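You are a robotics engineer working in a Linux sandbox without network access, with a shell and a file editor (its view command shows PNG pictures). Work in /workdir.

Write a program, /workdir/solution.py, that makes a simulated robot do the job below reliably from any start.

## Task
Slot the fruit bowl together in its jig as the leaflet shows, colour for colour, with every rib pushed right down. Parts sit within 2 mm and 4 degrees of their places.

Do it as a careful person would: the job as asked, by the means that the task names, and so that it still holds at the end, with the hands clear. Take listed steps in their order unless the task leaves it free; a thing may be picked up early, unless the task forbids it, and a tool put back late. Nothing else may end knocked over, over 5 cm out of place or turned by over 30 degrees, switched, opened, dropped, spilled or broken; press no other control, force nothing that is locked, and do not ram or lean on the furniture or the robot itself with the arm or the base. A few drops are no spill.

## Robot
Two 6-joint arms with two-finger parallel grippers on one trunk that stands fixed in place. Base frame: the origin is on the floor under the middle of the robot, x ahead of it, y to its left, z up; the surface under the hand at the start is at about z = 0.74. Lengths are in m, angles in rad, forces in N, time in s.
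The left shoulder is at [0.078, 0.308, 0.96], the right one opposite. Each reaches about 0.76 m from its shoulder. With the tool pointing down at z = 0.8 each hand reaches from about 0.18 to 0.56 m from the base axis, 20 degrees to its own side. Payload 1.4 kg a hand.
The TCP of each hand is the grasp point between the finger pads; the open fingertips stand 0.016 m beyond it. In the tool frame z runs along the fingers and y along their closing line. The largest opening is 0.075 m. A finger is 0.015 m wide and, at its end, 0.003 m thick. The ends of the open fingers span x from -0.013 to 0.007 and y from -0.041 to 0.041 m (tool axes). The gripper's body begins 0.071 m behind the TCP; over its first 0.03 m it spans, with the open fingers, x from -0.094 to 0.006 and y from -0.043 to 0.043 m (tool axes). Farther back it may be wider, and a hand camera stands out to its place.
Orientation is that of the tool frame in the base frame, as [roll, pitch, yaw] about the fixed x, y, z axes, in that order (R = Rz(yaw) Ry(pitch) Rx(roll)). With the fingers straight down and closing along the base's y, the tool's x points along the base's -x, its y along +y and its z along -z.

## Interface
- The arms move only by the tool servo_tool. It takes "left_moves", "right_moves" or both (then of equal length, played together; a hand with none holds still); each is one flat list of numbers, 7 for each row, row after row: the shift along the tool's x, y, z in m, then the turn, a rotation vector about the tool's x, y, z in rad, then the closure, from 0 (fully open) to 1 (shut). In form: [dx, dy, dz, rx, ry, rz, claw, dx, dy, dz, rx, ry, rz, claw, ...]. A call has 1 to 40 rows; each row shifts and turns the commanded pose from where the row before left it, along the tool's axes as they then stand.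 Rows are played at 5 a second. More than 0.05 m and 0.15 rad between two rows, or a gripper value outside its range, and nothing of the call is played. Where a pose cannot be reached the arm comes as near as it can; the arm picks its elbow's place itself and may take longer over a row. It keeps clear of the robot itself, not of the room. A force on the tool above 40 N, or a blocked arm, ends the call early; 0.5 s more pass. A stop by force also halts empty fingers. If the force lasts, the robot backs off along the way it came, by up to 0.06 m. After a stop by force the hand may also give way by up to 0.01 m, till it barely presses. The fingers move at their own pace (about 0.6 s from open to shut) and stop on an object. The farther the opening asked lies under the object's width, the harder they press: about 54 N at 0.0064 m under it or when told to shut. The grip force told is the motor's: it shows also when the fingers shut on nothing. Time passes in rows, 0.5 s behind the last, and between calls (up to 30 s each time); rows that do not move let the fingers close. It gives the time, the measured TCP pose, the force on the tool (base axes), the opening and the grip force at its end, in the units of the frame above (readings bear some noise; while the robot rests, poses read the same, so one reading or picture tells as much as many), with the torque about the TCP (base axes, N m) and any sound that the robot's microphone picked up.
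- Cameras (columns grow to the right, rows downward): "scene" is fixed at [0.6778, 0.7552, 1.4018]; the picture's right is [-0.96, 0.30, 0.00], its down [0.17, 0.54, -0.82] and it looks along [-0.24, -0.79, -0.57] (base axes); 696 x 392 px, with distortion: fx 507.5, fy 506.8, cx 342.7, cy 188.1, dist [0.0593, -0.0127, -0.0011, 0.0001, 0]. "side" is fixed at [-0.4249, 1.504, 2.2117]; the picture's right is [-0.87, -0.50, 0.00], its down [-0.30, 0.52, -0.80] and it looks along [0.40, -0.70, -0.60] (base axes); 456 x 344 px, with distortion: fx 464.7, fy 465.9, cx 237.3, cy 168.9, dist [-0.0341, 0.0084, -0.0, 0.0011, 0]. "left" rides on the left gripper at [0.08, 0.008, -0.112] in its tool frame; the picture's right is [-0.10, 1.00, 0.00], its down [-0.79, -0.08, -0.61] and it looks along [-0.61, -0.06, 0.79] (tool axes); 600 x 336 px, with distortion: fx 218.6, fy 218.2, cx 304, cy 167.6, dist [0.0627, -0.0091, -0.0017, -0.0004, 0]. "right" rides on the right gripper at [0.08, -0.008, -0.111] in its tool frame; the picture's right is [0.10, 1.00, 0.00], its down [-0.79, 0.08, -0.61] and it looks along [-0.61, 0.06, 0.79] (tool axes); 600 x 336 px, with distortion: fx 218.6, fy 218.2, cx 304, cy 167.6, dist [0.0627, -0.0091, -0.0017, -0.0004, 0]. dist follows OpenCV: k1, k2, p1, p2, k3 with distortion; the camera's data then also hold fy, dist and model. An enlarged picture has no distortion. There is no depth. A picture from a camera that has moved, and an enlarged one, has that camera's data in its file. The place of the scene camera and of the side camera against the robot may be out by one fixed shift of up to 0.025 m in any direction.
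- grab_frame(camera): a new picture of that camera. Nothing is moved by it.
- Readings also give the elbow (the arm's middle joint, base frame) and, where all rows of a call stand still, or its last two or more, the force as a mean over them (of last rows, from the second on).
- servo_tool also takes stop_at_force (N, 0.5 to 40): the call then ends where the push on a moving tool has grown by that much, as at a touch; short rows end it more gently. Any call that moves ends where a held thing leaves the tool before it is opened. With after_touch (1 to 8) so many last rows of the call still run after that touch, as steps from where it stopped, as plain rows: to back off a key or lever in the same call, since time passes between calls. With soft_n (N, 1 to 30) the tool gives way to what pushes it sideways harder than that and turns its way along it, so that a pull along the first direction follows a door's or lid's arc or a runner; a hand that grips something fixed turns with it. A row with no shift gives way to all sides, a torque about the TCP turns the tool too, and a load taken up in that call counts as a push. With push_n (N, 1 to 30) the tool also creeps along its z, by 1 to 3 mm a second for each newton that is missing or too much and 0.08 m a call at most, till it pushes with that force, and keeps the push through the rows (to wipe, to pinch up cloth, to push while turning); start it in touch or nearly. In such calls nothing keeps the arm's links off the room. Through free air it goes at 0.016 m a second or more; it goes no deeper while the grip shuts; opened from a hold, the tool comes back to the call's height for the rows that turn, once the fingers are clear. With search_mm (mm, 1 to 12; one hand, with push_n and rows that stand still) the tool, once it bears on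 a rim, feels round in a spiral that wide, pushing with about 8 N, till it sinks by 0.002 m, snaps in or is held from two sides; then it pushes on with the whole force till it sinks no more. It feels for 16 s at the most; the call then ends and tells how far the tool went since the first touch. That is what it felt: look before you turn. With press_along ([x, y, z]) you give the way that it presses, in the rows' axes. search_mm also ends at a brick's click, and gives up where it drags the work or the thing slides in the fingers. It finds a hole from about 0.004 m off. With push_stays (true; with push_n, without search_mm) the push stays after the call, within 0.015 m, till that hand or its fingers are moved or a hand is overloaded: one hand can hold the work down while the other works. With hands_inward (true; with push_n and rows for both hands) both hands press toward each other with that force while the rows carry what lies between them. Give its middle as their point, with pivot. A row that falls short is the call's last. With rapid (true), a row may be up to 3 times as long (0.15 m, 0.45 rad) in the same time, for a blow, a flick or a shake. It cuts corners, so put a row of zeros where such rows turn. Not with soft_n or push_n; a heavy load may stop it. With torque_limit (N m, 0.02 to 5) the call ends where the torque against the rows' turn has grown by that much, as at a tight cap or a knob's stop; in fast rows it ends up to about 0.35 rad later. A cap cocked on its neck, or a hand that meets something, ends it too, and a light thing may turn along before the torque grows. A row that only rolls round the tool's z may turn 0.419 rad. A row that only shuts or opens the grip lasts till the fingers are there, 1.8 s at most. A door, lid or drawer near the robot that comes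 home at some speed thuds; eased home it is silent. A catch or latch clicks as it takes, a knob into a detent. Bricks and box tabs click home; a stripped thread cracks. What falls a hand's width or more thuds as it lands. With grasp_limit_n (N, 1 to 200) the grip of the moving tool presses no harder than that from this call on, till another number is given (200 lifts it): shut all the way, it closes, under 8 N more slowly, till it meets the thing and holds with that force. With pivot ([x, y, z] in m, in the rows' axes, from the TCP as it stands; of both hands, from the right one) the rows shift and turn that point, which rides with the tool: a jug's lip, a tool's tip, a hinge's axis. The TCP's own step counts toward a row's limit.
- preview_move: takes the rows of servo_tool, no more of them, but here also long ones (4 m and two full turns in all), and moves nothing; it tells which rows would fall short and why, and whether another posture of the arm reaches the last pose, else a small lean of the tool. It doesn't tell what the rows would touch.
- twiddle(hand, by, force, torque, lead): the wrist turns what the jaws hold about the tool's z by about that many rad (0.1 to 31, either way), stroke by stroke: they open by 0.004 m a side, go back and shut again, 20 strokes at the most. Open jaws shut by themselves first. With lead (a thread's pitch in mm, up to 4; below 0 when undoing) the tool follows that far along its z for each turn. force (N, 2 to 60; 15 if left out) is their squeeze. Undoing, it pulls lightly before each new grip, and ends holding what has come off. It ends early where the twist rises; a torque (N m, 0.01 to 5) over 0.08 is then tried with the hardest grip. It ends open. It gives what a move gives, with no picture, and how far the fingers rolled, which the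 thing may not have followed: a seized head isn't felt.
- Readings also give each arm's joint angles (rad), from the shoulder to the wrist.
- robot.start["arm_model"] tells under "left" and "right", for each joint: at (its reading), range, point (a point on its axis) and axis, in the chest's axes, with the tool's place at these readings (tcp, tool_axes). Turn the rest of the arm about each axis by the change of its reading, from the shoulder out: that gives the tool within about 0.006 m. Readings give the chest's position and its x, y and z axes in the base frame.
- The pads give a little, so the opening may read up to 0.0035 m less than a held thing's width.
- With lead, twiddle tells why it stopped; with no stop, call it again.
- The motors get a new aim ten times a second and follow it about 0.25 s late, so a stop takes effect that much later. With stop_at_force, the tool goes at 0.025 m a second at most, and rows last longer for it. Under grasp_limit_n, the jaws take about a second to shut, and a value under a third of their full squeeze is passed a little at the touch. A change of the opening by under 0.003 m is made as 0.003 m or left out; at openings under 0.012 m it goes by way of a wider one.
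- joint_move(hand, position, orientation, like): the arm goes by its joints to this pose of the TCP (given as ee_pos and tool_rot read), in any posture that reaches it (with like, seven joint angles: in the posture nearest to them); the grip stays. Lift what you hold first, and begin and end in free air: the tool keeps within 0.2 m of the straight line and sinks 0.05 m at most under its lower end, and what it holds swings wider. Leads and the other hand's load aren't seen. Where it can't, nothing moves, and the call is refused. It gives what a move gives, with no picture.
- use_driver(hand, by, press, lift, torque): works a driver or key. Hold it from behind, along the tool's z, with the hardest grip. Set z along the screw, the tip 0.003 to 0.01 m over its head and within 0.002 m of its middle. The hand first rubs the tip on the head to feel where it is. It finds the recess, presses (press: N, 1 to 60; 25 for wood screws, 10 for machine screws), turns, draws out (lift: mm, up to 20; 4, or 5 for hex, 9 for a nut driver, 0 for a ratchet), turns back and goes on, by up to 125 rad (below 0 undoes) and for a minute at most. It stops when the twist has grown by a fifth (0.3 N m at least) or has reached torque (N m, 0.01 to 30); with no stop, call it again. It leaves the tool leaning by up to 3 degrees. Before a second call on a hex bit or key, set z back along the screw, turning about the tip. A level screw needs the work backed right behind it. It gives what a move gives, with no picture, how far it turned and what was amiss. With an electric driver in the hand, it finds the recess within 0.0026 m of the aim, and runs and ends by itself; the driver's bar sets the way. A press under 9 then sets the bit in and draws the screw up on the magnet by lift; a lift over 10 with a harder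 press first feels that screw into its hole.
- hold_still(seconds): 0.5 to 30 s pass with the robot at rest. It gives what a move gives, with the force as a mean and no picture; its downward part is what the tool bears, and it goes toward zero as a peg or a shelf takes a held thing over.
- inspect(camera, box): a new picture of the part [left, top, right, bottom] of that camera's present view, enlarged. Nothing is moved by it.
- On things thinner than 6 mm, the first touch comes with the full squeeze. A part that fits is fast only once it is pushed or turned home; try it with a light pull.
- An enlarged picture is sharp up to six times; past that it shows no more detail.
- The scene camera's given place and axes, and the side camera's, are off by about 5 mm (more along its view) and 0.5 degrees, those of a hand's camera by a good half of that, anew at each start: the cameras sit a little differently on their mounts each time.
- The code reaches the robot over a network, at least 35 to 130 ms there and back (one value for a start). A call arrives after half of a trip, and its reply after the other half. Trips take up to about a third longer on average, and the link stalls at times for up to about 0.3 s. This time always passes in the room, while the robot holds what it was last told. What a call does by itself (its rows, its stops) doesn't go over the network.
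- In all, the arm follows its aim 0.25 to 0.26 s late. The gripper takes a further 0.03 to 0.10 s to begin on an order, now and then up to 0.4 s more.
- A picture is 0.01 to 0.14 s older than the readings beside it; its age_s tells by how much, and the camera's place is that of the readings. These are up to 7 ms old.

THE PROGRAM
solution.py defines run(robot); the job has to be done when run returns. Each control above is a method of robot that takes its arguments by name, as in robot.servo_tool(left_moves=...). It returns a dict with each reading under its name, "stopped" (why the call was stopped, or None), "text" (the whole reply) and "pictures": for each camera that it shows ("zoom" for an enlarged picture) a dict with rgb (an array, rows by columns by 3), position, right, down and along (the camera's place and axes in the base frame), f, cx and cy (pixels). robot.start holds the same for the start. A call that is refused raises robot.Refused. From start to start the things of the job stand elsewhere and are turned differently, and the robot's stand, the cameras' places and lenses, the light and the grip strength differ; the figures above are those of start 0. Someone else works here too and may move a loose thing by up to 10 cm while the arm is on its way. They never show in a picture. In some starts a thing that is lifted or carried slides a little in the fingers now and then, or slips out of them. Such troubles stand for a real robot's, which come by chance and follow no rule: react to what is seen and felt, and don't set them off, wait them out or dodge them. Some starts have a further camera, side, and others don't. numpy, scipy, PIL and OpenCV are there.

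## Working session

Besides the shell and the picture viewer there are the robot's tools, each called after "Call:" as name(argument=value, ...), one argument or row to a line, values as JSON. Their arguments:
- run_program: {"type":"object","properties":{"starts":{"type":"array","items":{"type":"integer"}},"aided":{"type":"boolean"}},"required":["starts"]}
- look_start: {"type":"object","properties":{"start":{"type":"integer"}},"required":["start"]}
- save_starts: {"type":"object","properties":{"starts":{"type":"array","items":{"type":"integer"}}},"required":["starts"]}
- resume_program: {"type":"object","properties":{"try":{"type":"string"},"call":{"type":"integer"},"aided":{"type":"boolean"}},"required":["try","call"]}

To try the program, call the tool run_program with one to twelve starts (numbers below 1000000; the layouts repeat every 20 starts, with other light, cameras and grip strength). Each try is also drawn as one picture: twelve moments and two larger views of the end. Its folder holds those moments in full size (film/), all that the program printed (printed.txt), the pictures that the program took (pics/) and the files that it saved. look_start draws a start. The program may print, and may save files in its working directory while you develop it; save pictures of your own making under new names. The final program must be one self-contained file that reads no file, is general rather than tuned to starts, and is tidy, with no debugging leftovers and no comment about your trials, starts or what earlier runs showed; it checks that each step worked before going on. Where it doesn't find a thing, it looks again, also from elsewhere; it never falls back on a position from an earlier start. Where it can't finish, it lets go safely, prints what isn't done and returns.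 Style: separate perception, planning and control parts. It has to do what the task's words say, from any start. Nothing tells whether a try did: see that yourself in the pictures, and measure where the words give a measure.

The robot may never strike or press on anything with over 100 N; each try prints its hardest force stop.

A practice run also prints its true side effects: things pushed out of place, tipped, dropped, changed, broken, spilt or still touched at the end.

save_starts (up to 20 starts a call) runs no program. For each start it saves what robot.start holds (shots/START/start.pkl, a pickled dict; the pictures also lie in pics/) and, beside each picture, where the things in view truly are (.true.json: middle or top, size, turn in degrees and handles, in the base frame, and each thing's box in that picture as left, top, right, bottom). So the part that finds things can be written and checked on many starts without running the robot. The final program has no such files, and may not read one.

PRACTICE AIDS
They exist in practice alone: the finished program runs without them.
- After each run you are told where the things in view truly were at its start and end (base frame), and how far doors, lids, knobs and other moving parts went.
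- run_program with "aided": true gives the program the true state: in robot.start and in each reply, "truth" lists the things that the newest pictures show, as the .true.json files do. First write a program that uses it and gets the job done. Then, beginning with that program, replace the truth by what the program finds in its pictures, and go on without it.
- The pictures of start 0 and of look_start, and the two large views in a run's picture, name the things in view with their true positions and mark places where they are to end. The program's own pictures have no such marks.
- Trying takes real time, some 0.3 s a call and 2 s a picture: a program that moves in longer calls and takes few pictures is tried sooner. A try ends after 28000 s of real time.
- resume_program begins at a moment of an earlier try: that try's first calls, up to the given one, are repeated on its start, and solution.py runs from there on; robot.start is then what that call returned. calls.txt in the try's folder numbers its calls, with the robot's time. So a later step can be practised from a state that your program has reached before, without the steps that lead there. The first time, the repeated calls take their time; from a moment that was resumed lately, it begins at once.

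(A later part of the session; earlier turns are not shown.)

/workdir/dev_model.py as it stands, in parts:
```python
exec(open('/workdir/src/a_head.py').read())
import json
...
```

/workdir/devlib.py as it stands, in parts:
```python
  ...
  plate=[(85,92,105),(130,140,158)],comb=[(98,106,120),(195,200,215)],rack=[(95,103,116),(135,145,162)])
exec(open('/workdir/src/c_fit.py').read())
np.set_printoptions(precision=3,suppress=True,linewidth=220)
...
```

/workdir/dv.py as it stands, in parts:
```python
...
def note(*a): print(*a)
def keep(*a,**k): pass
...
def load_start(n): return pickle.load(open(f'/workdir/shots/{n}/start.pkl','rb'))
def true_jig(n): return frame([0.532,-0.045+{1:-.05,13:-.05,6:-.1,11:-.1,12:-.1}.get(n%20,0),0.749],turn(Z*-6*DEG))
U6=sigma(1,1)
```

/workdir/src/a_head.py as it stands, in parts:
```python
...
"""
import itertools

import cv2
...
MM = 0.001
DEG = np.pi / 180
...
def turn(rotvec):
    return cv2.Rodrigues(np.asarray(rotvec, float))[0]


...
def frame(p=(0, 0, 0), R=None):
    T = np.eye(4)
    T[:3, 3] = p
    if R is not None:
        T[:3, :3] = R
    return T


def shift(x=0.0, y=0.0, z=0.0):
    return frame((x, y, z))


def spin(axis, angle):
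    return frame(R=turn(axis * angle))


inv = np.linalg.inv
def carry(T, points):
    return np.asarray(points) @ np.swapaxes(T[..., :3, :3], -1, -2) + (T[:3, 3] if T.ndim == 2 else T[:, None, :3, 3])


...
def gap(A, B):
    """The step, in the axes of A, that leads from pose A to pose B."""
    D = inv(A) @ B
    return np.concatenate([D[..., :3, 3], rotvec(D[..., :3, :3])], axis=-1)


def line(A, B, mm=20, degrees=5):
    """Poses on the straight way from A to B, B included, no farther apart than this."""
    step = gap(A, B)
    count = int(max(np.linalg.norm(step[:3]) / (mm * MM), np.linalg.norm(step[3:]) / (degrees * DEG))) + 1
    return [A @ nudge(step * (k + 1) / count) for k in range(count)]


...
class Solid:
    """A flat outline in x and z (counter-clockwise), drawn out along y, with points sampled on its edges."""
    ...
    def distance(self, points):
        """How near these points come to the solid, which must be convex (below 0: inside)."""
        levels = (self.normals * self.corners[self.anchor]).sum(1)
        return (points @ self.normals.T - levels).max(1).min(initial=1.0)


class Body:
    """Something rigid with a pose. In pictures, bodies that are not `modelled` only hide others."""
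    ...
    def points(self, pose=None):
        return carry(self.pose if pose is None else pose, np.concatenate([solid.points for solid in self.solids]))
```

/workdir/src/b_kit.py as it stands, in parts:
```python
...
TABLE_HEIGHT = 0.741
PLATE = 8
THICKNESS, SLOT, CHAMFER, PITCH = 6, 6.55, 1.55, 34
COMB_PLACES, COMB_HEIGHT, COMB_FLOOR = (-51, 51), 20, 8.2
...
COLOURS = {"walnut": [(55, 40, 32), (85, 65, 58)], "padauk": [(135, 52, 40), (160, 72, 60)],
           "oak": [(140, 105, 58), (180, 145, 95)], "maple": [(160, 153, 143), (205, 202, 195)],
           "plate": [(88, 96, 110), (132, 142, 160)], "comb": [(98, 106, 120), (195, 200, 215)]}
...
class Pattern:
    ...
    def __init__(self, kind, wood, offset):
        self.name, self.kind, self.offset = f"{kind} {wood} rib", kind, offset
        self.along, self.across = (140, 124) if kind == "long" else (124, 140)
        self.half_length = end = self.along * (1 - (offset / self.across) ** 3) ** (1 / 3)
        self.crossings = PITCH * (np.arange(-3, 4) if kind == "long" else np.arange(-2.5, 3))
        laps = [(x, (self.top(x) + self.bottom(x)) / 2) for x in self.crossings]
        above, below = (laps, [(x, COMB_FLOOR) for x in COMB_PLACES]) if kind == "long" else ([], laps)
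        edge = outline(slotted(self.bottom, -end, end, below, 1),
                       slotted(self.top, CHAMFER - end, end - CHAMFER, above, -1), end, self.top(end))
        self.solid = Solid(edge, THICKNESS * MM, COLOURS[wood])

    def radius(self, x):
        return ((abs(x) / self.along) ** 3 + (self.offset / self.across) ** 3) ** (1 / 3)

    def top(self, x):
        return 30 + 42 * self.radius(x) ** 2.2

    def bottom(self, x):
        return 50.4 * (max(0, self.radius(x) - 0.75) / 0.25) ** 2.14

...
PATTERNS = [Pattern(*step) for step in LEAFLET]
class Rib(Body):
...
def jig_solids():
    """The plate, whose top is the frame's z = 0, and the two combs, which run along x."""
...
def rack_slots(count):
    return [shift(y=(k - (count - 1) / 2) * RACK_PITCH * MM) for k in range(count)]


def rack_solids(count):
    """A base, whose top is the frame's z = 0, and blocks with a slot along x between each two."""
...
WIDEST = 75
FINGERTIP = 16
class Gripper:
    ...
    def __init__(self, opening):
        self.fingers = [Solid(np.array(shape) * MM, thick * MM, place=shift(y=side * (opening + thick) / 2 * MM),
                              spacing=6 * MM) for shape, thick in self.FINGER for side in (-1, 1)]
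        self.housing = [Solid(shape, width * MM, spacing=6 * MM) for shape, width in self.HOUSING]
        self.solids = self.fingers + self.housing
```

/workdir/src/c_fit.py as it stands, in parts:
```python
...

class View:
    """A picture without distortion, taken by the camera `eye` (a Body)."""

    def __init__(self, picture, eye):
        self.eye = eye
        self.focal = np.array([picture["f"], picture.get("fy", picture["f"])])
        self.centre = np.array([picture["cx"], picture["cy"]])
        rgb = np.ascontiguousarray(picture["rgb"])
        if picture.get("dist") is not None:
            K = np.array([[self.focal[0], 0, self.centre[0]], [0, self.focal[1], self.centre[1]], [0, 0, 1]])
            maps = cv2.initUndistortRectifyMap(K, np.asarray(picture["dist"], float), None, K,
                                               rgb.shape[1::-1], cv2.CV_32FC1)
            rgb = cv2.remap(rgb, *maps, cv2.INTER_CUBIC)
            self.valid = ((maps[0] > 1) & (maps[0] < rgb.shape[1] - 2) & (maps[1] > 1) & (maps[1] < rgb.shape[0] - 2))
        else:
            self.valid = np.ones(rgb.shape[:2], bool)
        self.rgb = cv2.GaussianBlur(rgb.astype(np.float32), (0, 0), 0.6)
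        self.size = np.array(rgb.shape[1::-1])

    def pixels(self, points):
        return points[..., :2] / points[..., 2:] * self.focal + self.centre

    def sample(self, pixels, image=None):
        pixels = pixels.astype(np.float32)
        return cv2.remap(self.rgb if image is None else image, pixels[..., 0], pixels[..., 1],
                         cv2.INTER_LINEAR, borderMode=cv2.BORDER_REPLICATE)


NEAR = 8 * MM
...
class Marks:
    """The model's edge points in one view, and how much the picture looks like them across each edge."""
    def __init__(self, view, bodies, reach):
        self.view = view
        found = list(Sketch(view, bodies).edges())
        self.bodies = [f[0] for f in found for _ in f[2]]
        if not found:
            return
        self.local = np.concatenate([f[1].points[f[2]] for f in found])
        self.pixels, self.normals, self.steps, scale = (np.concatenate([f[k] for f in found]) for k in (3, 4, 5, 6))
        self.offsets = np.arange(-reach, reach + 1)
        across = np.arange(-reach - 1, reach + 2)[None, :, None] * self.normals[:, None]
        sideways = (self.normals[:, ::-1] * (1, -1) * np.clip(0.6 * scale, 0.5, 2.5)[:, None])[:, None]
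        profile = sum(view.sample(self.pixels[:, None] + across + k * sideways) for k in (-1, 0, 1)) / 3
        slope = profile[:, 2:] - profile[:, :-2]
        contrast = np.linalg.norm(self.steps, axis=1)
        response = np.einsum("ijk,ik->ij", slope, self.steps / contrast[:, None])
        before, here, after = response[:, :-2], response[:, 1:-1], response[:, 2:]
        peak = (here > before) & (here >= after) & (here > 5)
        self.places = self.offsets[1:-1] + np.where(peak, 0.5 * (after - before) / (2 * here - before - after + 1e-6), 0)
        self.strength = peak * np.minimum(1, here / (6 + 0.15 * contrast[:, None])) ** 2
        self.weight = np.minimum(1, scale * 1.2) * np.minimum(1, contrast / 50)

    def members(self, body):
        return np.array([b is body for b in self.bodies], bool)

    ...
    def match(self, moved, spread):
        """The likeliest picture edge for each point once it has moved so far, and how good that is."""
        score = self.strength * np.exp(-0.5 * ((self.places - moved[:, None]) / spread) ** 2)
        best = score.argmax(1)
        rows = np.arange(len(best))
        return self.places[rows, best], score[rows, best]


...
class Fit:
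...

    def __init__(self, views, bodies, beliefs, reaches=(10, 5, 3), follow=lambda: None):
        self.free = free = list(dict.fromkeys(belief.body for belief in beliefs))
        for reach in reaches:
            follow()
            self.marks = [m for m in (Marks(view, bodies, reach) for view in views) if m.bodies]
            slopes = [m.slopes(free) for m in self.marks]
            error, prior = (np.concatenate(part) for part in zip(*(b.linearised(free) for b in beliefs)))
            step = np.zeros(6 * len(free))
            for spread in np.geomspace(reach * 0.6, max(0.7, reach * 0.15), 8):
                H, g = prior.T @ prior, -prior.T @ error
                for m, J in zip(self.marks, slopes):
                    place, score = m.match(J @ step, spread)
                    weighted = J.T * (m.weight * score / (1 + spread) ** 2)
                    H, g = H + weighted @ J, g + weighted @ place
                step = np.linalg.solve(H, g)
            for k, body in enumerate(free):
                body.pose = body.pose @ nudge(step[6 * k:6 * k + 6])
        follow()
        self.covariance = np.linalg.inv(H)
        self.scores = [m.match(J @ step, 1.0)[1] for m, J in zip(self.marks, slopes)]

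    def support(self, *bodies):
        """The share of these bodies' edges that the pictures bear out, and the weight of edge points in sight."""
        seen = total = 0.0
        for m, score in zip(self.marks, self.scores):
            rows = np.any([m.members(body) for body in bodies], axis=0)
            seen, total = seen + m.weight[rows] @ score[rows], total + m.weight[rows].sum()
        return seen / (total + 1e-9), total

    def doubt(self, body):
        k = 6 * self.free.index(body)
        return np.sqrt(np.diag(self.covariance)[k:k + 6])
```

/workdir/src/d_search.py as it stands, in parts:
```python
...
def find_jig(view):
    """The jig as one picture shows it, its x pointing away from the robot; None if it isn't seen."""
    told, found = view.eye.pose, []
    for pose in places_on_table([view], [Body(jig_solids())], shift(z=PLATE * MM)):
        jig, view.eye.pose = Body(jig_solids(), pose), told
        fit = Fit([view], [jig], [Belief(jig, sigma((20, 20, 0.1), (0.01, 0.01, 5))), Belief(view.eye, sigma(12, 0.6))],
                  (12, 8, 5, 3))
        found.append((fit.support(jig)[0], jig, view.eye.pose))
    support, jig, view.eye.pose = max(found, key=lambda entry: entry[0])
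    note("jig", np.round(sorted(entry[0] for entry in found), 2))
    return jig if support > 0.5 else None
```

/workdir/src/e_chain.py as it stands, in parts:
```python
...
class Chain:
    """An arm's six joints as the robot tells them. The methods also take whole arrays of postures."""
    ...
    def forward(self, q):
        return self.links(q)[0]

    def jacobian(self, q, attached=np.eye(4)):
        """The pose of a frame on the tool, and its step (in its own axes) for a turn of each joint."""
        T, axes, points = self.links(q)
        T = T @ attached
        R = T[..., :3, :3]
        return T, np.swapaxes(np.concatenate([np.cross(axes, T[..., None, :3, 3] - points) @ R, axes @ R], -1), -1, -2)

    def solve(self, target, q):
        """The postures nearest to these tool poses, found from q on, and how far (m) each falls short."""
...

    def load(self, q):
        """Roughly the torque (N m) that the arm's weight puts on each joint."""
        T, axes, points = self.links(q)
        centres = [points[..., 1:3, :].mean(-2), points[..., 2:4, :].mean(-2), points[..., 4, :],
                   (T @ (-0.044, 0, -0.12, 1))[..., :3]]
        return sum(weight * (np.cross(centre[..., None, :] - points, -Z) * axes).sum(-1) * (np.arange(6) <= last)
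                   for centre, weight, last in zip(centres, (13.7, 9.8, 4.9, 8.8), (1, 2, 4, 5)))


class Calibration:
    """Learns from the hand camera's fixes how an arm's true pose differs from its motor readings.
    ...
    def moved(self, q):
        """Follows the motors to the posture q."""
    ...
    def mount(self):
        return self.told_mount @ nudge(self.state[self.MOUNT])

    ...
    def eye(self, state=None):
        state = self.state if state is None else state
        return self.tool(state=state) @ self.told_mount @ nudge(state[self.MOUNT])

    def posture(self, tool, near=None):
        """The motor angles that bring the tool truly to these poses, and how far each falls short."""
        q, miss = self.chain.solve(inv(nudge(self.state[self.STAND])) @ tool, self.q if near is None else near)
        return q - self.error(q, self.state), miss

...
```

```bash
cd /workdir && python3 - <<'E'
s=open('/workdir/src/c_fit.py').read()
s=s.replace('''        self.size = np.array(rgb.shape[1::-1])
''','''        self.size = np.array(rgb.shape[1::-1])
        self.zoom = zoom
''').replace("def __init__(self, picture, eye):","def __init__(self, picture, eye, zoom=1.0):")
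s=s.replace('''        self.weight = np.minimum(1, scale * 1.2) * np.minimum(1, contrast / 50)
''','''        self.weight = np.minimum(1, scale * 1.2) * np.minimum(1, contrast / 50)
        self.grain = 0.25 * scale
''')
s=s.replace('''        score = self.strength * np.exp(-0.5 * ((self.places - moved[:, None]) / spread) ** 2)
''','''        spread = np.hypot(spread, self.grain)[:, None]
        score = self.strength * np.exp(-0.5 * ((self.places - moved[:, None]) / spread) ** 2)
''')
s=s.replace('''reaches=(10, 5, 3), follow''','''reaches=(8, 4, 3), follow''')
s=s.replace('''(Marks(view, bodies, reach) for view in views)''','''(Marks(view, bodies, round(reach * view.zoom ** 0.6)) for view in views) ''').replace("views)  if m.bodies","views) if m.bodies")
s=s.replace('''            for spread in np.geomspace(reach * 0.6, max(0.7, reach * 0.15), 8):
                H, g = prior.T @ prior, -prior.T @ error
                for m, J in zip(self.marks, slopes):
                    place, score = m.match(J @ step, spread)
                    weighted = J.T * (m.weight * score / (1 + spread) ** 2)
''','''            for share in np.geomspace(0.6, 0.15, 8):
                H, g = prior.T @ prior, -prior.T @ error
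                for m, J in zip(self.marks, slopes):
                    spread = max(0.7, share * m.offsets[-1])
                    place, score = m.match(J @ step, spread)
                    weighted = J.T * (m.weight * score / (1 + spread + m.grain) ** 2)
''')
s=s.replace('''    def doubt(self, body):
        k = 6 * self.free.index(body)
        return np.sqrt(np.diag(self.covariance)[k:k + 6])
''','''    def covariance_of(self, body):
        k = 6 * self.free.index(body)
        return self.covariance[k:k + 6, k:k + 6]

    def doubt(self, body):
        return np.sqrt(np.diag(self.covariance_of(body)))
''')
s=s.replace('''    def support(self, *bodies):
        """The share of these bodies' edges that the pictures bear out, and the weight of edge points in sight."""
        seen = total = 0.0
        for m, score in zip(self.marks, self.scores):
            rows = np.any([m.members(body) for body in bodies], axis=0)
            seen, total = seen + m.weight[rows] @ score[rows], total + m.weight[rows].sum()
        return seen / (total + 1e-9), total
''','''    def support(self, *bodies, eye=None):
        """The share of these bodies' edges that the pictures (or those of one eye) bear out."""
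        seen, total = 0.0, 10.0
        for m, score in zip(self.marks, self.scores):
            if eye in (None, m.view.eye):
                rows = np.any([m.members(body) for body in bodies], axis=0)
                seen, total = seen + m.weight[rows] @ score[rows], total + m.weight[rows].sum()
        return seen / total
''')
s=s.replace('''class View:''','''def camera_pose(picture):
    axes = np.transpose([picture["right"], picture["down"], picture["along"]])
    return frame(picture["position"], Rotation.from_matrix(axes).as_matrix())


class View:''')
open('/workdir/src/c_fit.py','w').write(s)
s=open('/workdir/src/d_search.py').read()
s=s.replace("fit.support(jig)[0]","fit.support(jig)")
open('/workdir/src/d_search.py','w').write(s)
s=open('/workdir/src/b_kit.py').read()
s=s.replace('''        self.solid = Solid(edge, THICKNESS * MM, COLOURS[wood])
''','''        self.solid = Solid(edge, THICKNESS * MM, COLOURS[wood])
        lower = [(x, self.bottom(x)) for x in end * np.array([-1, -0.9, -0.75, -0.55, 0.55, 0.75, 0.9, 1])]
        self.hull = Solid(np.array(lower + [(end, self.top(end)), (-end, self.top(end))]) * MM, THICKNESS * MM)
''')
s=s.replace('''        self.solids = self.fingers + self.housing
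''','''        self.solids = self.fingers + self.housing


gripper = functools.cache(Gripper)
''')
open('/workdir/src/b_kit.py','w').write(s)
s=open('/workdir/src/a_head.py').read()
s=s.replace("import itertools\n","import functools\nimport itertools\n")
open('/workdir/src/a_head.py','w').write(s)
s=open('/workdir/src/e_chain.py').read()
s=s.replace('''    def load(self, q):''','''    def posture(self, tool, q):
        """The posture close to q that has exactly this tool pose."""
        for _ in range(3):
            T, J = self.jacobian(q)
            q = q + np.linalg.solve(J.T @ J + 1e-5 * np.eye(6), J.T @ gap(T, tool))
        return q

    def load(self, q):''')
open('/workdir/src/e_chain.py','w').write(s)
E
cat > src/f_plan.py <<'E'
# ======================================================================================
# Planning
# ======================================================================================

FLIP = spin(Z, np.pi)
PICK_OPENING, RELEASE_OPENING, HANDOVER_OPENING = 20, 14, 30


def tool_pose(position, heading, tilt):
    """The fingers point down, swung by `tilt` toward `heading`; the camera is behind them."""
    return frame(position, turn(Z * heading) @ turn(-Y * tilt) @ np.diag([-1.0, 1.0, -1.0]))


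def raised(pose, height):
    return shift(z=height) @ pose


def room(solids, pose, points):
    """The least distance (m) between convex solids at this pose and the points or the plates' level."""
    corners = np.concatenate([solid.corners for solid in solids])
    local = carry(inv(pose), points)
    local = local[((local > corners.min(0) - 30 * MM) & (local < corners.max(0) + 30 * MM)).all(1)]
    floor = carry(pose, corners)[:, 2].min() - TABLE_HEIGHT - PLATE * MM
    return min([30 * MM, floor] + [solid.distance(local) for solid in solids])


def cloud(bodies):
    return np.concatenate([body.points() for body in bodies])


def strain(arm, tools):
    """How awkward these tool poses are for an arm: 0 if easy, infinite if out of reach."""
    q, miss = arm.calibration.posture(tools, arm.chain.rest)
    margin = np.minimum(q - arm.chain.low, arm.chain.high - q)
    cost = (np.maximum(0, 0.25 - margin) ** 2).sum(-1) / 0.15 ** 2 + np.maximum(0, 1.05 - q[..., 2]) ** 2 / 0.2 ** 2
    return np.where(miss < 0.5 * MM, cost, np.inf)


def crowding(distance):
    return np.inf if distance < 1.5 * MM else (max(0, 10 - distance / MM) / 3.5) ** 2


def leanings(seat):
    """The seat, and the slight leans that its slots allow, each with a cost."""
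    pivot = shift(z=COMB_FLOOR * MM)
    return [(seat @ pivot @ spin(X, lean * DEG) @ inv(pivot), 0.4 * lean ** 2) for lean in (0, -2, 2)]


class Holds:
    """The ways to pinch a rib from above, as tool poses in its frame, with the hand heading along its x."""

    def __init__(self, pattern):
        tools, costs, fronts, offsets = [], [], [], []
        corners = np.concatenate([solid.corners for solid in gripper(HANDOVER_OPENING).solids])
        for tilt, x, bite in itertools.product(range(0, 61, 5), np.arange(-110.5, 52, 8.5), (10, 14, 20)):
            tip = tool_pose((x * MM, 0, (pattern.top(x) - bite) * MM), 0, tilt * DEG)
            tool = tip @ shift(z=-FINGERTIP * MM)
            space = room(gripper(HANDOVER_OPENING).housing, raised(tool, 1), raised_points(pattern, 1))
            on_slot = pattern.kind == "long" and np.abs(pattern.crossings - x).min() < 6 and bite < 20
            if abs(x) < pattern.half_length - 20 and space > 4 * MM and not on_slot:
                tools.append(tool)
                costs.append(crowding(space) + ((20 - bite) / 8) ** 2 + ((tilt - 25) / 35) ** 2)
                fronts.append(carry(tool, corners)[:, 0].max())
                offsets.append(x)
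        self.tools, self.costs, self.fronts, self.offsets = map(np.array, (tools, costs, fronts, offsets))

    def rate(self, arm, places, opening, points):
        """For each hold, its cost at the best of these (rib pose, cost) places, and that place."""
        table = np.array([strain(arm, pose @ self.tools) + cost for pose, cost in places])
        choice, costs = table.argmin(0), table.min(0)
        poses = np.array([places[k][0] for k in choice])
        for k in np.flatnonzero(costs < costs.min() + 8):
            costs[k] += crowding(room(gripper(opening).solids, poses[k] @ self.tools[k], points)) - 100
        return costs + 100 + self.costs, poses


def raised_points(pattern, height):
    return pattern.solid.points + Z * height


holds_of = functools.cache(Holds)


class Route:
    """How a rib gets to its seat: who picks it up and how, and who sets it in, after a handover if need be."""

    HANDOVER_COST = 3.0

    def __init__(self, arms, rib, seat, points):
        holds = holds_of(rib.pattern)
        sources = [(rib.pose, 0), (rib.pose @ FLIP, 0)]
        self.cost = np.inf
        picks = {arm: holds.rate(arm, sources, PICK_OPENING, points) for arm in arms}
        off_centre = (holds.offsets / 45) ** 2
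        for placer in arms:
            setting, seats = holds.rate(placer, leanings(seat) + leanings(seat @ FLIP), RELEASE_OPENING, points)
            for picker in arms:
                picking, places = picks[picker]
                table = picking[:, None] + (setting + off_centre)[None, :]
                if picker is placer:
                    table = np.where(np.eye(len(table), dtype=bool), table, np.inf)
                else:
                    apart = -(holds.fronts[:, None] + holds.fronts[None, :]) / MM
                    table = np.where(apart > 20, table + self.HANDOVER_COST + (np.maximum(0, 45 - apart) / 15) ** 2
                                     + (holds.offsets[:, None] / 120) ** 2, np.inf)
                first, second = np.unravel_index(table.argmin(), table.shape)
                if table[first, second] < self.cost:
                    self.cost, self.picker, self.placer = table[first, second], picker, placer
                    self.source, self.pick_hold = places[first], holds.tools[first]
                    self.seat, self.place_hold = seats[second], holds.tools[second]


def meeting_place(giver, giver_hold, taker, taker_hold, seat, jig):
    """A pose in free air where the rib (in the taker's sense of direction) suits both hands."""
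    places, costs = [], []
    for x, y, yaw in itertools.product((-130, -100, -70, -40), range(-80, 81, 20), range(-30, 31, 10)):
        middle = carry(jig.pose, np.array([x, y, 100]) * MM)
        places.append(frame(middle, turn(Z * yaw * DEG) @ seat[:3, :3]))
        costs.append((yaw / 30) ** 2 + (y / 100) ** 2 + ((x + 70) / 80) ** 2)
    places = np.array(places)
    for arm, hold in ((giver, FLIP @ giver_hold), (taker, taker_hold)):
        costs = costs + strain(arm, places @ hold) + strain(arm, raised(places @ hold, 40 * MM))
    return places[costs.argmin()] if np.isfinite(costs.min()) else None


def gaze(arm, target, heading, elevation, distance):
    """The tool pose whose camera sees the target from so far off, in the half of its picture free of fingers."""
    tool = tool_pose((0, 0, 0), heading, 70 * DEG - elevation)
    sight = turn(Z * heading) @ (np.cos(elevation), 0, -np.sin(elevation))
    tool[:3, 3] = target - distance * sight - (tool @ arm.calibration.told_mount)[:3, 3]
    return tool


def vantage(arm, target, heading, points, elevation=38, distance=330):
    """An easy pose, clear of the points, from which the arm's camera sees the target about as wished."""
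    tools, costs = [], []
    for aside, up, back in itertools.product(range(-40, 41, 10), (-6, 0, 8, 16), (0, 40, 80)):
        tools.append(gaze(arm, target, heading + aside * DEG, (elevation + up) * DEG, (distance + back) * MM))
        costs.append((aside / 20) ** 2 + (up / 10) ** 2 + (back / 50) ** 2)
    costs = costs + strain(arm, np.array(tools))
    for k in np.argsort(costs)[:np.isfinite(costs).sum()]:
        if room(gripper(WIDEST).solids, tools[k], points) >= 30 * MM:
            return tools[k]
    return None


def way_between(arm, start, goal, points):
    """Tool poses that lead up, across and down to the goal, as low as leaves room for the hand and its load."""
    best = None
    for height in min(start[2, 3], goal[2, 3]) + np.arange(0, 200, 20) * MM:
        first, last = (raised(pose, max(0, height - pose[2, 3])) for pose in (start, goal))
        across = line(first, last, 12, 3)
        space = min(arm.room(pose, points) for pose in [first] + across)
        short = arm.calibration.posture(np.array(across))[1].max()
        score = min(space - short, 18 * MM)
        if best is None or score > best[0]:
            best = score, line(start, first, 12) + across + line(last, goal, 12)
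        if score >= 18 * MM:
            break
    note("way", arm.side, round(best[0] / MM, 1), round(height, 3))
    return best[1] if best[0] > 4 * MM else None


def correction(jacobian, error, tolerance):
    """The joint turns that best remove an error, leaving alone joints whose friction would do more harm than good."""
    J, error = jacobian / tolerance[:, None], error / tolerance
    harm = (J ** 2).sum(0) * (np.array([1.6, 4, 3, 2, 2, 2]) * 1e-3) ** 2
    best = np.inf, None
    for chosen in map(np.array, itertools.product((0, 1), repeat=6)):
        K = J * chosen
        turns = np.linalg.solve(K.T @ K + np.eye(6) / 0.2 ** 2, K.T @ error)
        cost = ((error - K @ turns) ** 2).sum() + harm @ chosen
        if cost < best[0] and chosen.any():
            best = cost, turns
    return best[1]


E
cat > src/g_control.py <<'E'
# ======================================================================================
# Control: one arm
# ======================================================================================

class Trouble(Exception):
    """A step did not work."""


class Arm:
    """Moves one hand to true poses, making up for the friction in its soft joints."""

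    LAG = np.array([4.5, 15, 9, 7, 9, 7]) * 1e-3

    def __init__(self, robot, side):
        self.robot, self.side = robot, side
        self.chain = Chain(robot.start, side)
        self.read(robot.start)
        self.camera = robot.start["pictures"][side]
        self.calibration = Calibration(self.chain, inv(self.chain.forward(self.q)) @ camera_pose(self.camera), self.q)
        self.lag = np.array([-self.LAG, self.LAG])
        self.eye, self.hand = Body(), Body(modelled=False)
        self.opening = WIDEST
        self.rib = self.grip = None
        self.take_aim()

    def read(self, reply):
        self.reading = reply[f"{self.side}_ee_pos"], reply[f"{self.side}_tool_rot"]
        self.angles = reply[f"{self.side}_joint angles"]
        self.width, self.force = reply[f"{self.side}_width"] / MM, np.array(reply[f"{self.side}_ft_force"])
        tool = frame(self.reading[0], Rotation.from_euler("xyz", self.reading[1]).as_matrix())
        self.q = self.chain.posture(tool, np.array(self.angles)[self.chain.used])

    def update(self):
        """Puts the camera, the gripper and its load where the joints now say."""
        self.calibration.moved(self.q)
        self.eye.pose = self.calibration.eye()
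        self.follow_eye()
        if self.rib:
            self.rib.pose = self.eye.pose @ self.grip

    def follow_eye(self):
        self.hand.pose = self.eye.pose @ inv(self.calibration.mount())
        self.hand.solids = gripper(max(self.opening, THICKNESS if self.rib else 0)).solids

    def hold(self):
        """The tool's pose in the frame of the rib that it holds."""
        return inv(self.calibration.mount() @ self.grip)

    def room(self, tool, points):
        space = room(self.hand.solids, tool, points)
        return min(space, room([self.rib.pattern.hull], tool @ inv(self.hold()), points)) if self.rib else space

    def take_aim(self):
        """Makes the commanded pose a known one: the pose that the hand has."""
        self.aim = self.q
        self.read(self.robot.joint_move(hand=self.side, position=list(self.reading[0]),
                                        orientation=list(self.reading[1]), like=list(self.angles)))
        self.update()

    def play(self, aims):
        """Commands these postures, one a row."""
        poses = [self.chain.forward(self.aim)]
        for pose in self.chain.forward(np.array(aims)):
            poses += line(poses[-1], pose, 45, 8)
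        poses = np.array(poses)
        rows = np.c_[gap(poses[:-1], poses[1:]), np.full(len(poses) - 1, 1 - self.opening / WIDEST)]
        for part in np.array_split(rows, (len(rows) + 39) // 40):
            reply = self.robot.servo_tool(**{f"{self.side}_moves": part.ravel().tolist()})
            self.read(reply)
            if reply["stopped"]:
                self.take_aim()
                raise Trouble(f"the {self.side} arm stopped: {reply['stopped']}")
        self.aim = aims[-1]
        keep("play", self, reply)
        self.update()

    def set_opening(self, opening):
        self.opening = opening
        self.play([self.aim] * 2)

    def move(self, tools, speed=25, free=True):
        """Goes through these true tool poses, gently at both ends, at up to `speed` mm a row."""
        path = np.r_[[self.q], self.calibration.posture(np.array(tools))[0]]
        poses = self.chain.forward(path)
        length = np.r_[0, np.cumsum(np.linalg.norm(gap(poses[:-1], poses[1:]) * (1, 1, 1, 0.2, 0.2, 0.2), axis=1))]
        pace = np.linspace(0, 1, int(1.5 * length[-1] / (speed * MM)) + 3)
        stations = length[-1] * pace ** 2 * (3 - 2 * pace)
        path = np.transpose([np.interp(stations, length, angles) for angles in path.T])
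        sense, aims = np.zeros(6), []
        for before, q in zip(path, path[1:]):
            sense = np.clip(sense + (q - before) / 0.0015, -1, 1)
            aims.append(q + np.abs(sense) * self.lag[(sense > 0).astype(int), range(6)])
            self.calibration.moved(before)
        self.play(aims)
        if free:
            self.learn_lag(np.where(np.abs(sense) == 1, sense, 0))

    def learn_lag(self, sense):
        for joint in np.flatnonzero(sense):
            way = int(sense[joint] > 0)
            seen = np.clip(sense[joint] * (self.aim - self.q)[joint], 0, 2.2 * self.LAG[joint])
            self.lag[way, joint] += 0.3 * (sense[joint] * seen - self.lag[way, joint])

    def settle(self, goal, tolerance, tries=5):
        """Brings the held rib, or else the tool, within the tolerance of a pose close by."""
        attached = inv(self.hold()) if self.rib else np.eye(4)
        for _ in range(tries):
            error = gap(self.hand.pose @ attached, goal)
            note("  settle", self.side, error / U6)
            if (np.abs(error) < tolerance).all():
                return True
            turns = correction(self.chain.jacobian(self.q, attached)[1], error, tolerance)
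            sense = np.where(np.abs(turns) > 4e-4, np.sign(turns), 0)
            play = self.calibration.play + sense * self.calibration.BACKLASH
            lead = np.clip(sense * (self.aim - self.q), np.abs(self.lag[(sense > 0).astype(int), range(6)]), 3 * self.LAG)
            aim = np.where(sense == 0, (self.q + self.aim) / 2, self.q + turns + play + sense * lead)
            self.play([(aim + self.aim) / 2, aim])
        return False

    def view(self, focus=None):
        """A picture of the hand's camera, enlarged round the points `focus` if they are given."""
        if focus is None:
            picture = self.robot.grab_frame(camera=self.side)["pictures"][self.side]
        else:
            size = np.array(self.camera["rgb"].shape[1::-1])
            seen = carry(inv(self.eye.pose), focus)
            pixels = seen[:, :2] / np.maximum(seen[:, 2:], NEAR) * self.camera["f"] + (self.camera["cx"], self.camera["cy"])
            span = size * np.clip(((pixels.max(0) - pixels.min(0) + 16) / size).max(), 0.25, 0.9)
            low = np.clip((pixels.max(0) + pixels.min(0) - span) / 2, 0, size - span)
            box = np.r_[low, low + span].round().astype(int).tolist()
            picture = self.robot.inspect(camera=self.side, box=box)["pictures"]["zoom"]
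        self.q = self.chain.posture(camera_pose(picture) @ inv(self.calibration.told_mount), self.q)
        self.update()
        return View(picture, self.eye, picture["f"] / self.camera["f"])


E
cat > /tmp/plan_test.py <<'E'
exec(open('/workdir/dv.py').read())
class FR:
    def __init__(s,n): s.start=load_start(n)
    def joint_move(s,**k): return s.start
LW='walnut padauk maple walnut maple padauk'.split();SW='padauk oak maple maple walnut oak padauk'.split()
PN={p.name:p for p in PATTERNS}
def desc(h): 
    tip=h@shift(z=0.016);return 'x %.0f z %.0f tilt %.0f'%(tip[0,3]/MM,tip[2,3]/MM,np.degrees(np.arctan2(h[0,2],-h[2,2])))
for n in map(int,sys.argv[1:]):
    r=FR(n);arms=[Arm(r,'left'),Arm(r,'right')];J=true_jig(n);jig=Body(jig_solids(),J)
    RL=Body(rack_solids(6),J@shift(y=.265));RS=Body(rack_solids(7),J@shift(y=-.281))
    ribs=[Rib(PN[f'long {w} rib'],RL.pose@s) for w,s in zip(LW,rack_slots(6))]+[Rib(PN[f'short {w} rib'],RS.pose@s) for w,s in zip(SW,rack_slots(7))]
    todo=list(ribs)
    for p in PATTERNS:
        for seat in p.seats():
            rib=[b for b in todo if b.pattern is p][0];todo.remove(rib);t=time.time()
            pts=cloud([jig,RL,RS]+[b for b in ribs if b is not rib])
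            R=Route(arms,rib,J@seat,pts)
            if not np.isfinite(R.cost): print(p.name,'none');rib.pose=J@seat;continue
            q1=R.picker.calibration.posture(R.source@R.pick_hold)[0];q2=R.placer.calibration.posture(R.seat@R.place_hold)[0]
            print(p.name,(seat[:2,3]/MM),'%.1fs cost %.1f'%(time.time()-t,R.cost),R.picker.side,desc(R.pick_hold),q1.round(1),'room %.0f'%(room(gripper(20).solids,R.source@R.pick_hold,pts)/MM),'|',R.placer.side,desc(R.place_hold),q2.round(2),'room %.0f'%(room(gripper(14).solids,R.seat@R.place_hold,pts)/MM),'lean %.0f'%(R.seat[2,1]/DEG))
            if R.picker is not R.placer:
                m=meeting_place(R.picker,R.pick_hold,R.placer,R.place_hold,R.seat,jig);print('     meet',None if m is None else gap(J,m)/U6)
            rib.pose=J@seat
E
python3 /tmp/plan_test.py 0 6
```

```text
long walnut rib [-17.   0.] 3.2s cost 5.4 left x -17 z 17 tilt 35 [0.4 0.7 1.8 0.1 1.7 0.2] room 4 | left x -17 z 17 tilt 35 [ 0.51  1.17  0.83  0.86  1.01 -1.09] room 13 lean 0
long walnut rib [17.  0.] 3.1s cost 6.4 left x -110 z 35 tilt 60 [ 0.2  0.5  2.7 -1.1  1.6  0. ] room 7 | right x -9 z 17 tilt 30 [ 0.38  1.1   0.96  0.82  1.11 -1.03] room 11 lean 0
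     meet [-70.  -0. 100.   0.   0.  90.]
long padauk rib [-51.   0.] 3.7s cost 4.5 left x -8 z 26 tilt 25 [0.3 0.8 1.5 0.4 1.6 0.2] room 7 | left x -8 z 26 tilt 25 [ 0.6   1.09  0.92  0.91  1.19 -1.03] room 12 lean 0
long padauk rib [51.  0.] 2.2s cost 7.5 left x -110 z 43 tilt 40 [-0.1  0.3  2.4 -0.2  1.5 -0.1] room 7 | right x -17 z 22 tilt 40 [ 0.28  1.18  0.83  0.82  0.93 -1.08] room 9 lean 0
     meet [-70.  -0. 100.   0.   0.  90.]
long maple rib [-85.   0.] 3.5s cost 0.0 left x 0 z 28 tilt 25 [0.2 0.8 1.4 0.4 1.6 0.1] room 11 | left x 0 z 28 tilt 25 [ 0.65  0.95  1.17  0.77  1.2  -0.98] room 12 lean 0
long maple rib [85.  0.] 1.8s cost 13.2 left x -76 z 35 tilt 40 [ 0.   0.4  2.2 -0.2  1.5 -0. ] room 30 | right x 0 z 28 tilt 55 [ 0.23  1.27  0.75  0.65  0.69 -1.04] room 4 lean -2
     meet [-70.     -0.    100.     -1.571  -1.571  89.99 ]
short walnut rib [0. 0.] 4.4s cost 8.8 right x -102 z 43 tilt 55 [ 0.1  0.3  2.8 -0.9  1.8  0.1] room 6 | right x -102 z 43 tilt 55 [ 0.84  0.57  2.11 -0.24  2.3   0.68] room 10 lean 0
short padauk rib [  0. -34.] 4.1s cost 9.1 right x 0 z 22 tilt 20 [-0.3  0.7  1.7  0.4  1.5 -0.2] room 6 | right x 0 z 22 tilt 20 [0.46 0.97 1.15 0.71 1.76 0.54] room 2 lean 0
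short padauk rib [ 0. 34.] 4.3s cost 9.6 right x -102 z 48 tilt 20 [0.2 0.4 2.1 0.3 1.7 0.3] room 7 | right x -102 z 48 tilt 20 [0.71 0.8  1.36 0.72 1.82 0.78] room 7 lean 0
short oak rib [  0. -68.] 4.4s cost 9.9 right x -94 z 37 tilt 55 [-0.3  0.3  2.8 -0.9  1.4 -0.1] room 7 | right x -94 z 37 tilt 55 [ 0.7   0.48  2.36 -0.48  2.21  0.54] room 4 lean 0
short oak rib [ 0. 68.] 3.9s cost 9.1 right x -94 z 37 tilt 55 [ 0.3  0.3  2.8 -0.9  1.9  0.2] room 24 | right x -94 z 37 tilt 55 [ 0.92  0.75  1.78 -0.04  2.35  0.76] room 4 lean 0
short maple rib [   0. -102.] 3.9s cost 111.4 right x 0 z 37 tilt 0 [-0.1  1.   1.1  1.1  1.6 -0. ] room 7 | right x 0 z 37 tilt 0 [0.27 1.25 0.56 1.31 1.54 0.38] room -2 lean 2
short maple rib [  0. 102.] 3.6s cost 110.5 right x -26 z 31 tilt 25 [-0.   0.5  2.   0.2  1.6  0.1] room 13 | right x -26 z 31 tilt 25 [0.7  1.28 0.52 0.99 1.86 0.77] room -3 lean 2
long walnut rib [-17.   0.] 3.2s cost 4.5 right x -17 z 17 tilt 35 [0.7 1.1 0.9 0.6 2.  0.7] room 4 | right x -17 z 17 tilt 35 [ 0.16  0.84  1.47  0.64  0.98 -1.25] room 13 lean 0
long walnut rib [17.  0.] 3.8s cost 5.9 left x -110 z 35 tilt 60 [ 0.5  0.5  2.6 -0.9  1.9  0.2] room 7 | right x -8 z 11 tilt 20 [ 0.25  1.05  1.04  0.92  1.24 -1.2 ] room 8 lean 0
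     meet [-70.  -0. 100.   0.   0.  90.]
long padauk rib [-51.   0.] 3.6s cost 5.4 left x -110 z 37 tilt 55 [ 0.7  0.5  2.4 -0.6  2.   0.3] room 7 | right x 0 z 16 tilt 25 [ 0.29  0.77  1.57  0.62  1.17 -1.14] room 11 lean 0
     meet [-70.  -0. 100.   0.   0.  90.]
long padauk rib [51.  0.] 3.0s cost 6.6 left x -110 z 43 tilt 40 [ 0.3  0.4  2.3 -0.2  1.7  0.1] room 7 | right x -17 z 22 tilt 40 [ 0.1   1.12  0.94  0.91  0.88 -1.31] room 9 lean 0
     meet [-70.  -0. 100.   0.   0. 100.]
long maple rib [-85.   0.] 3.4s cost 0.5 left x -8 z 28 tilt 40 [0.4 0.7 1.7 0.  1.8 0.3] room 9 | left x -8 z 28 tilt 40 [ 0.72  1.07  1.03  0.58  1.01 -0.83] room 11 lean 0
long maple rib [85.  0.] 2.1s cost 12.8 left x -94 z 40 tilt 40 [ 0.3  0.4  2.2 -0.2  1.7  0.2] room 30 | right x 8 z 34 tilt 50 [ 0.08  1.27  0.66  0.95  0.72 -1.29] room 6 lean -2
     meet [-70.     -0.    100.     -1.464  -1.745  99.989]
short walnut rib [0. 0.] 4.7s cost 8.8 right x -102 z 43 tilt 55 [-0.3  0.3  2.8 -0.9  1.4 -0.1] room 6 | right x -102 z 43 tilt 55 [ 0.63  0.41  2.46 -0.54  2.15  0.47] room 10 lean 0
short padauk rib [  0. -34.] 4.2s cost 9.1 right x 0 z 22 tilt 20 [-0.5  0.8  1.4  0.5  1.4 -0.4] room 6 | right x 0 z 22 tilt 20 [0.27 0.82 1.44 0.54 1.7  0.35] room 2 lean 0
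short padauk rib [ 0. 34.] 4.6s cost 9.1 right x 0 z 22 tilt 20 [-0.1  0.7  1.7  0.4  1.6  0. ] room 6 | right x 0 z 22 tilt 20 [0.4  0.94 1.22 0.66 1.74 0.48] room 2 lean 0
short oak rib [  0. -68.] 4.4s cost 9.9 right x -94 z 37 tilt 55 [-0.6  0.4  2.6 -0.7  1.1 -0.3] room 7 | right x -94 z 37 tilt 55 [ 0.42  0.38  2.62 -0.74  1.99  0.32] room 4 lean 0
short oak rib [ 0. 68.] 4.5s cost 9.1 right x -94 z 37 tilt 55 [-0.2  0.3  2.8 -0.9  1.5 -0. ] room 24 | right x -94 z 37 tilt 55 [ 0.75  0.56  2.2  -0.37  2.24  0.58] room 4 lean 0
short maple rib [   0. -102.] 4.0s cost 120.4 right x -60 z 35 tilt 15 [-0.4  0.6  1.8  0.5  1.5 -0.3] room 7 | left x -60 z 35 tilt 60 [1.1  1.45 0.45 0.45 2.37 0.67] room -6 lean -2
     meet None
short maple rib [  0. 102.] 4.4s cost 110.0 right x -42 z 33 tilt 5 [-0.3  0.8  1.4  0.8  1.6 -0.2] room 21 | right x -42 z 33 tilt 5 [0.49 1.25 0.56 1.23 1.59 0.6 ] room -3 lean 2
```

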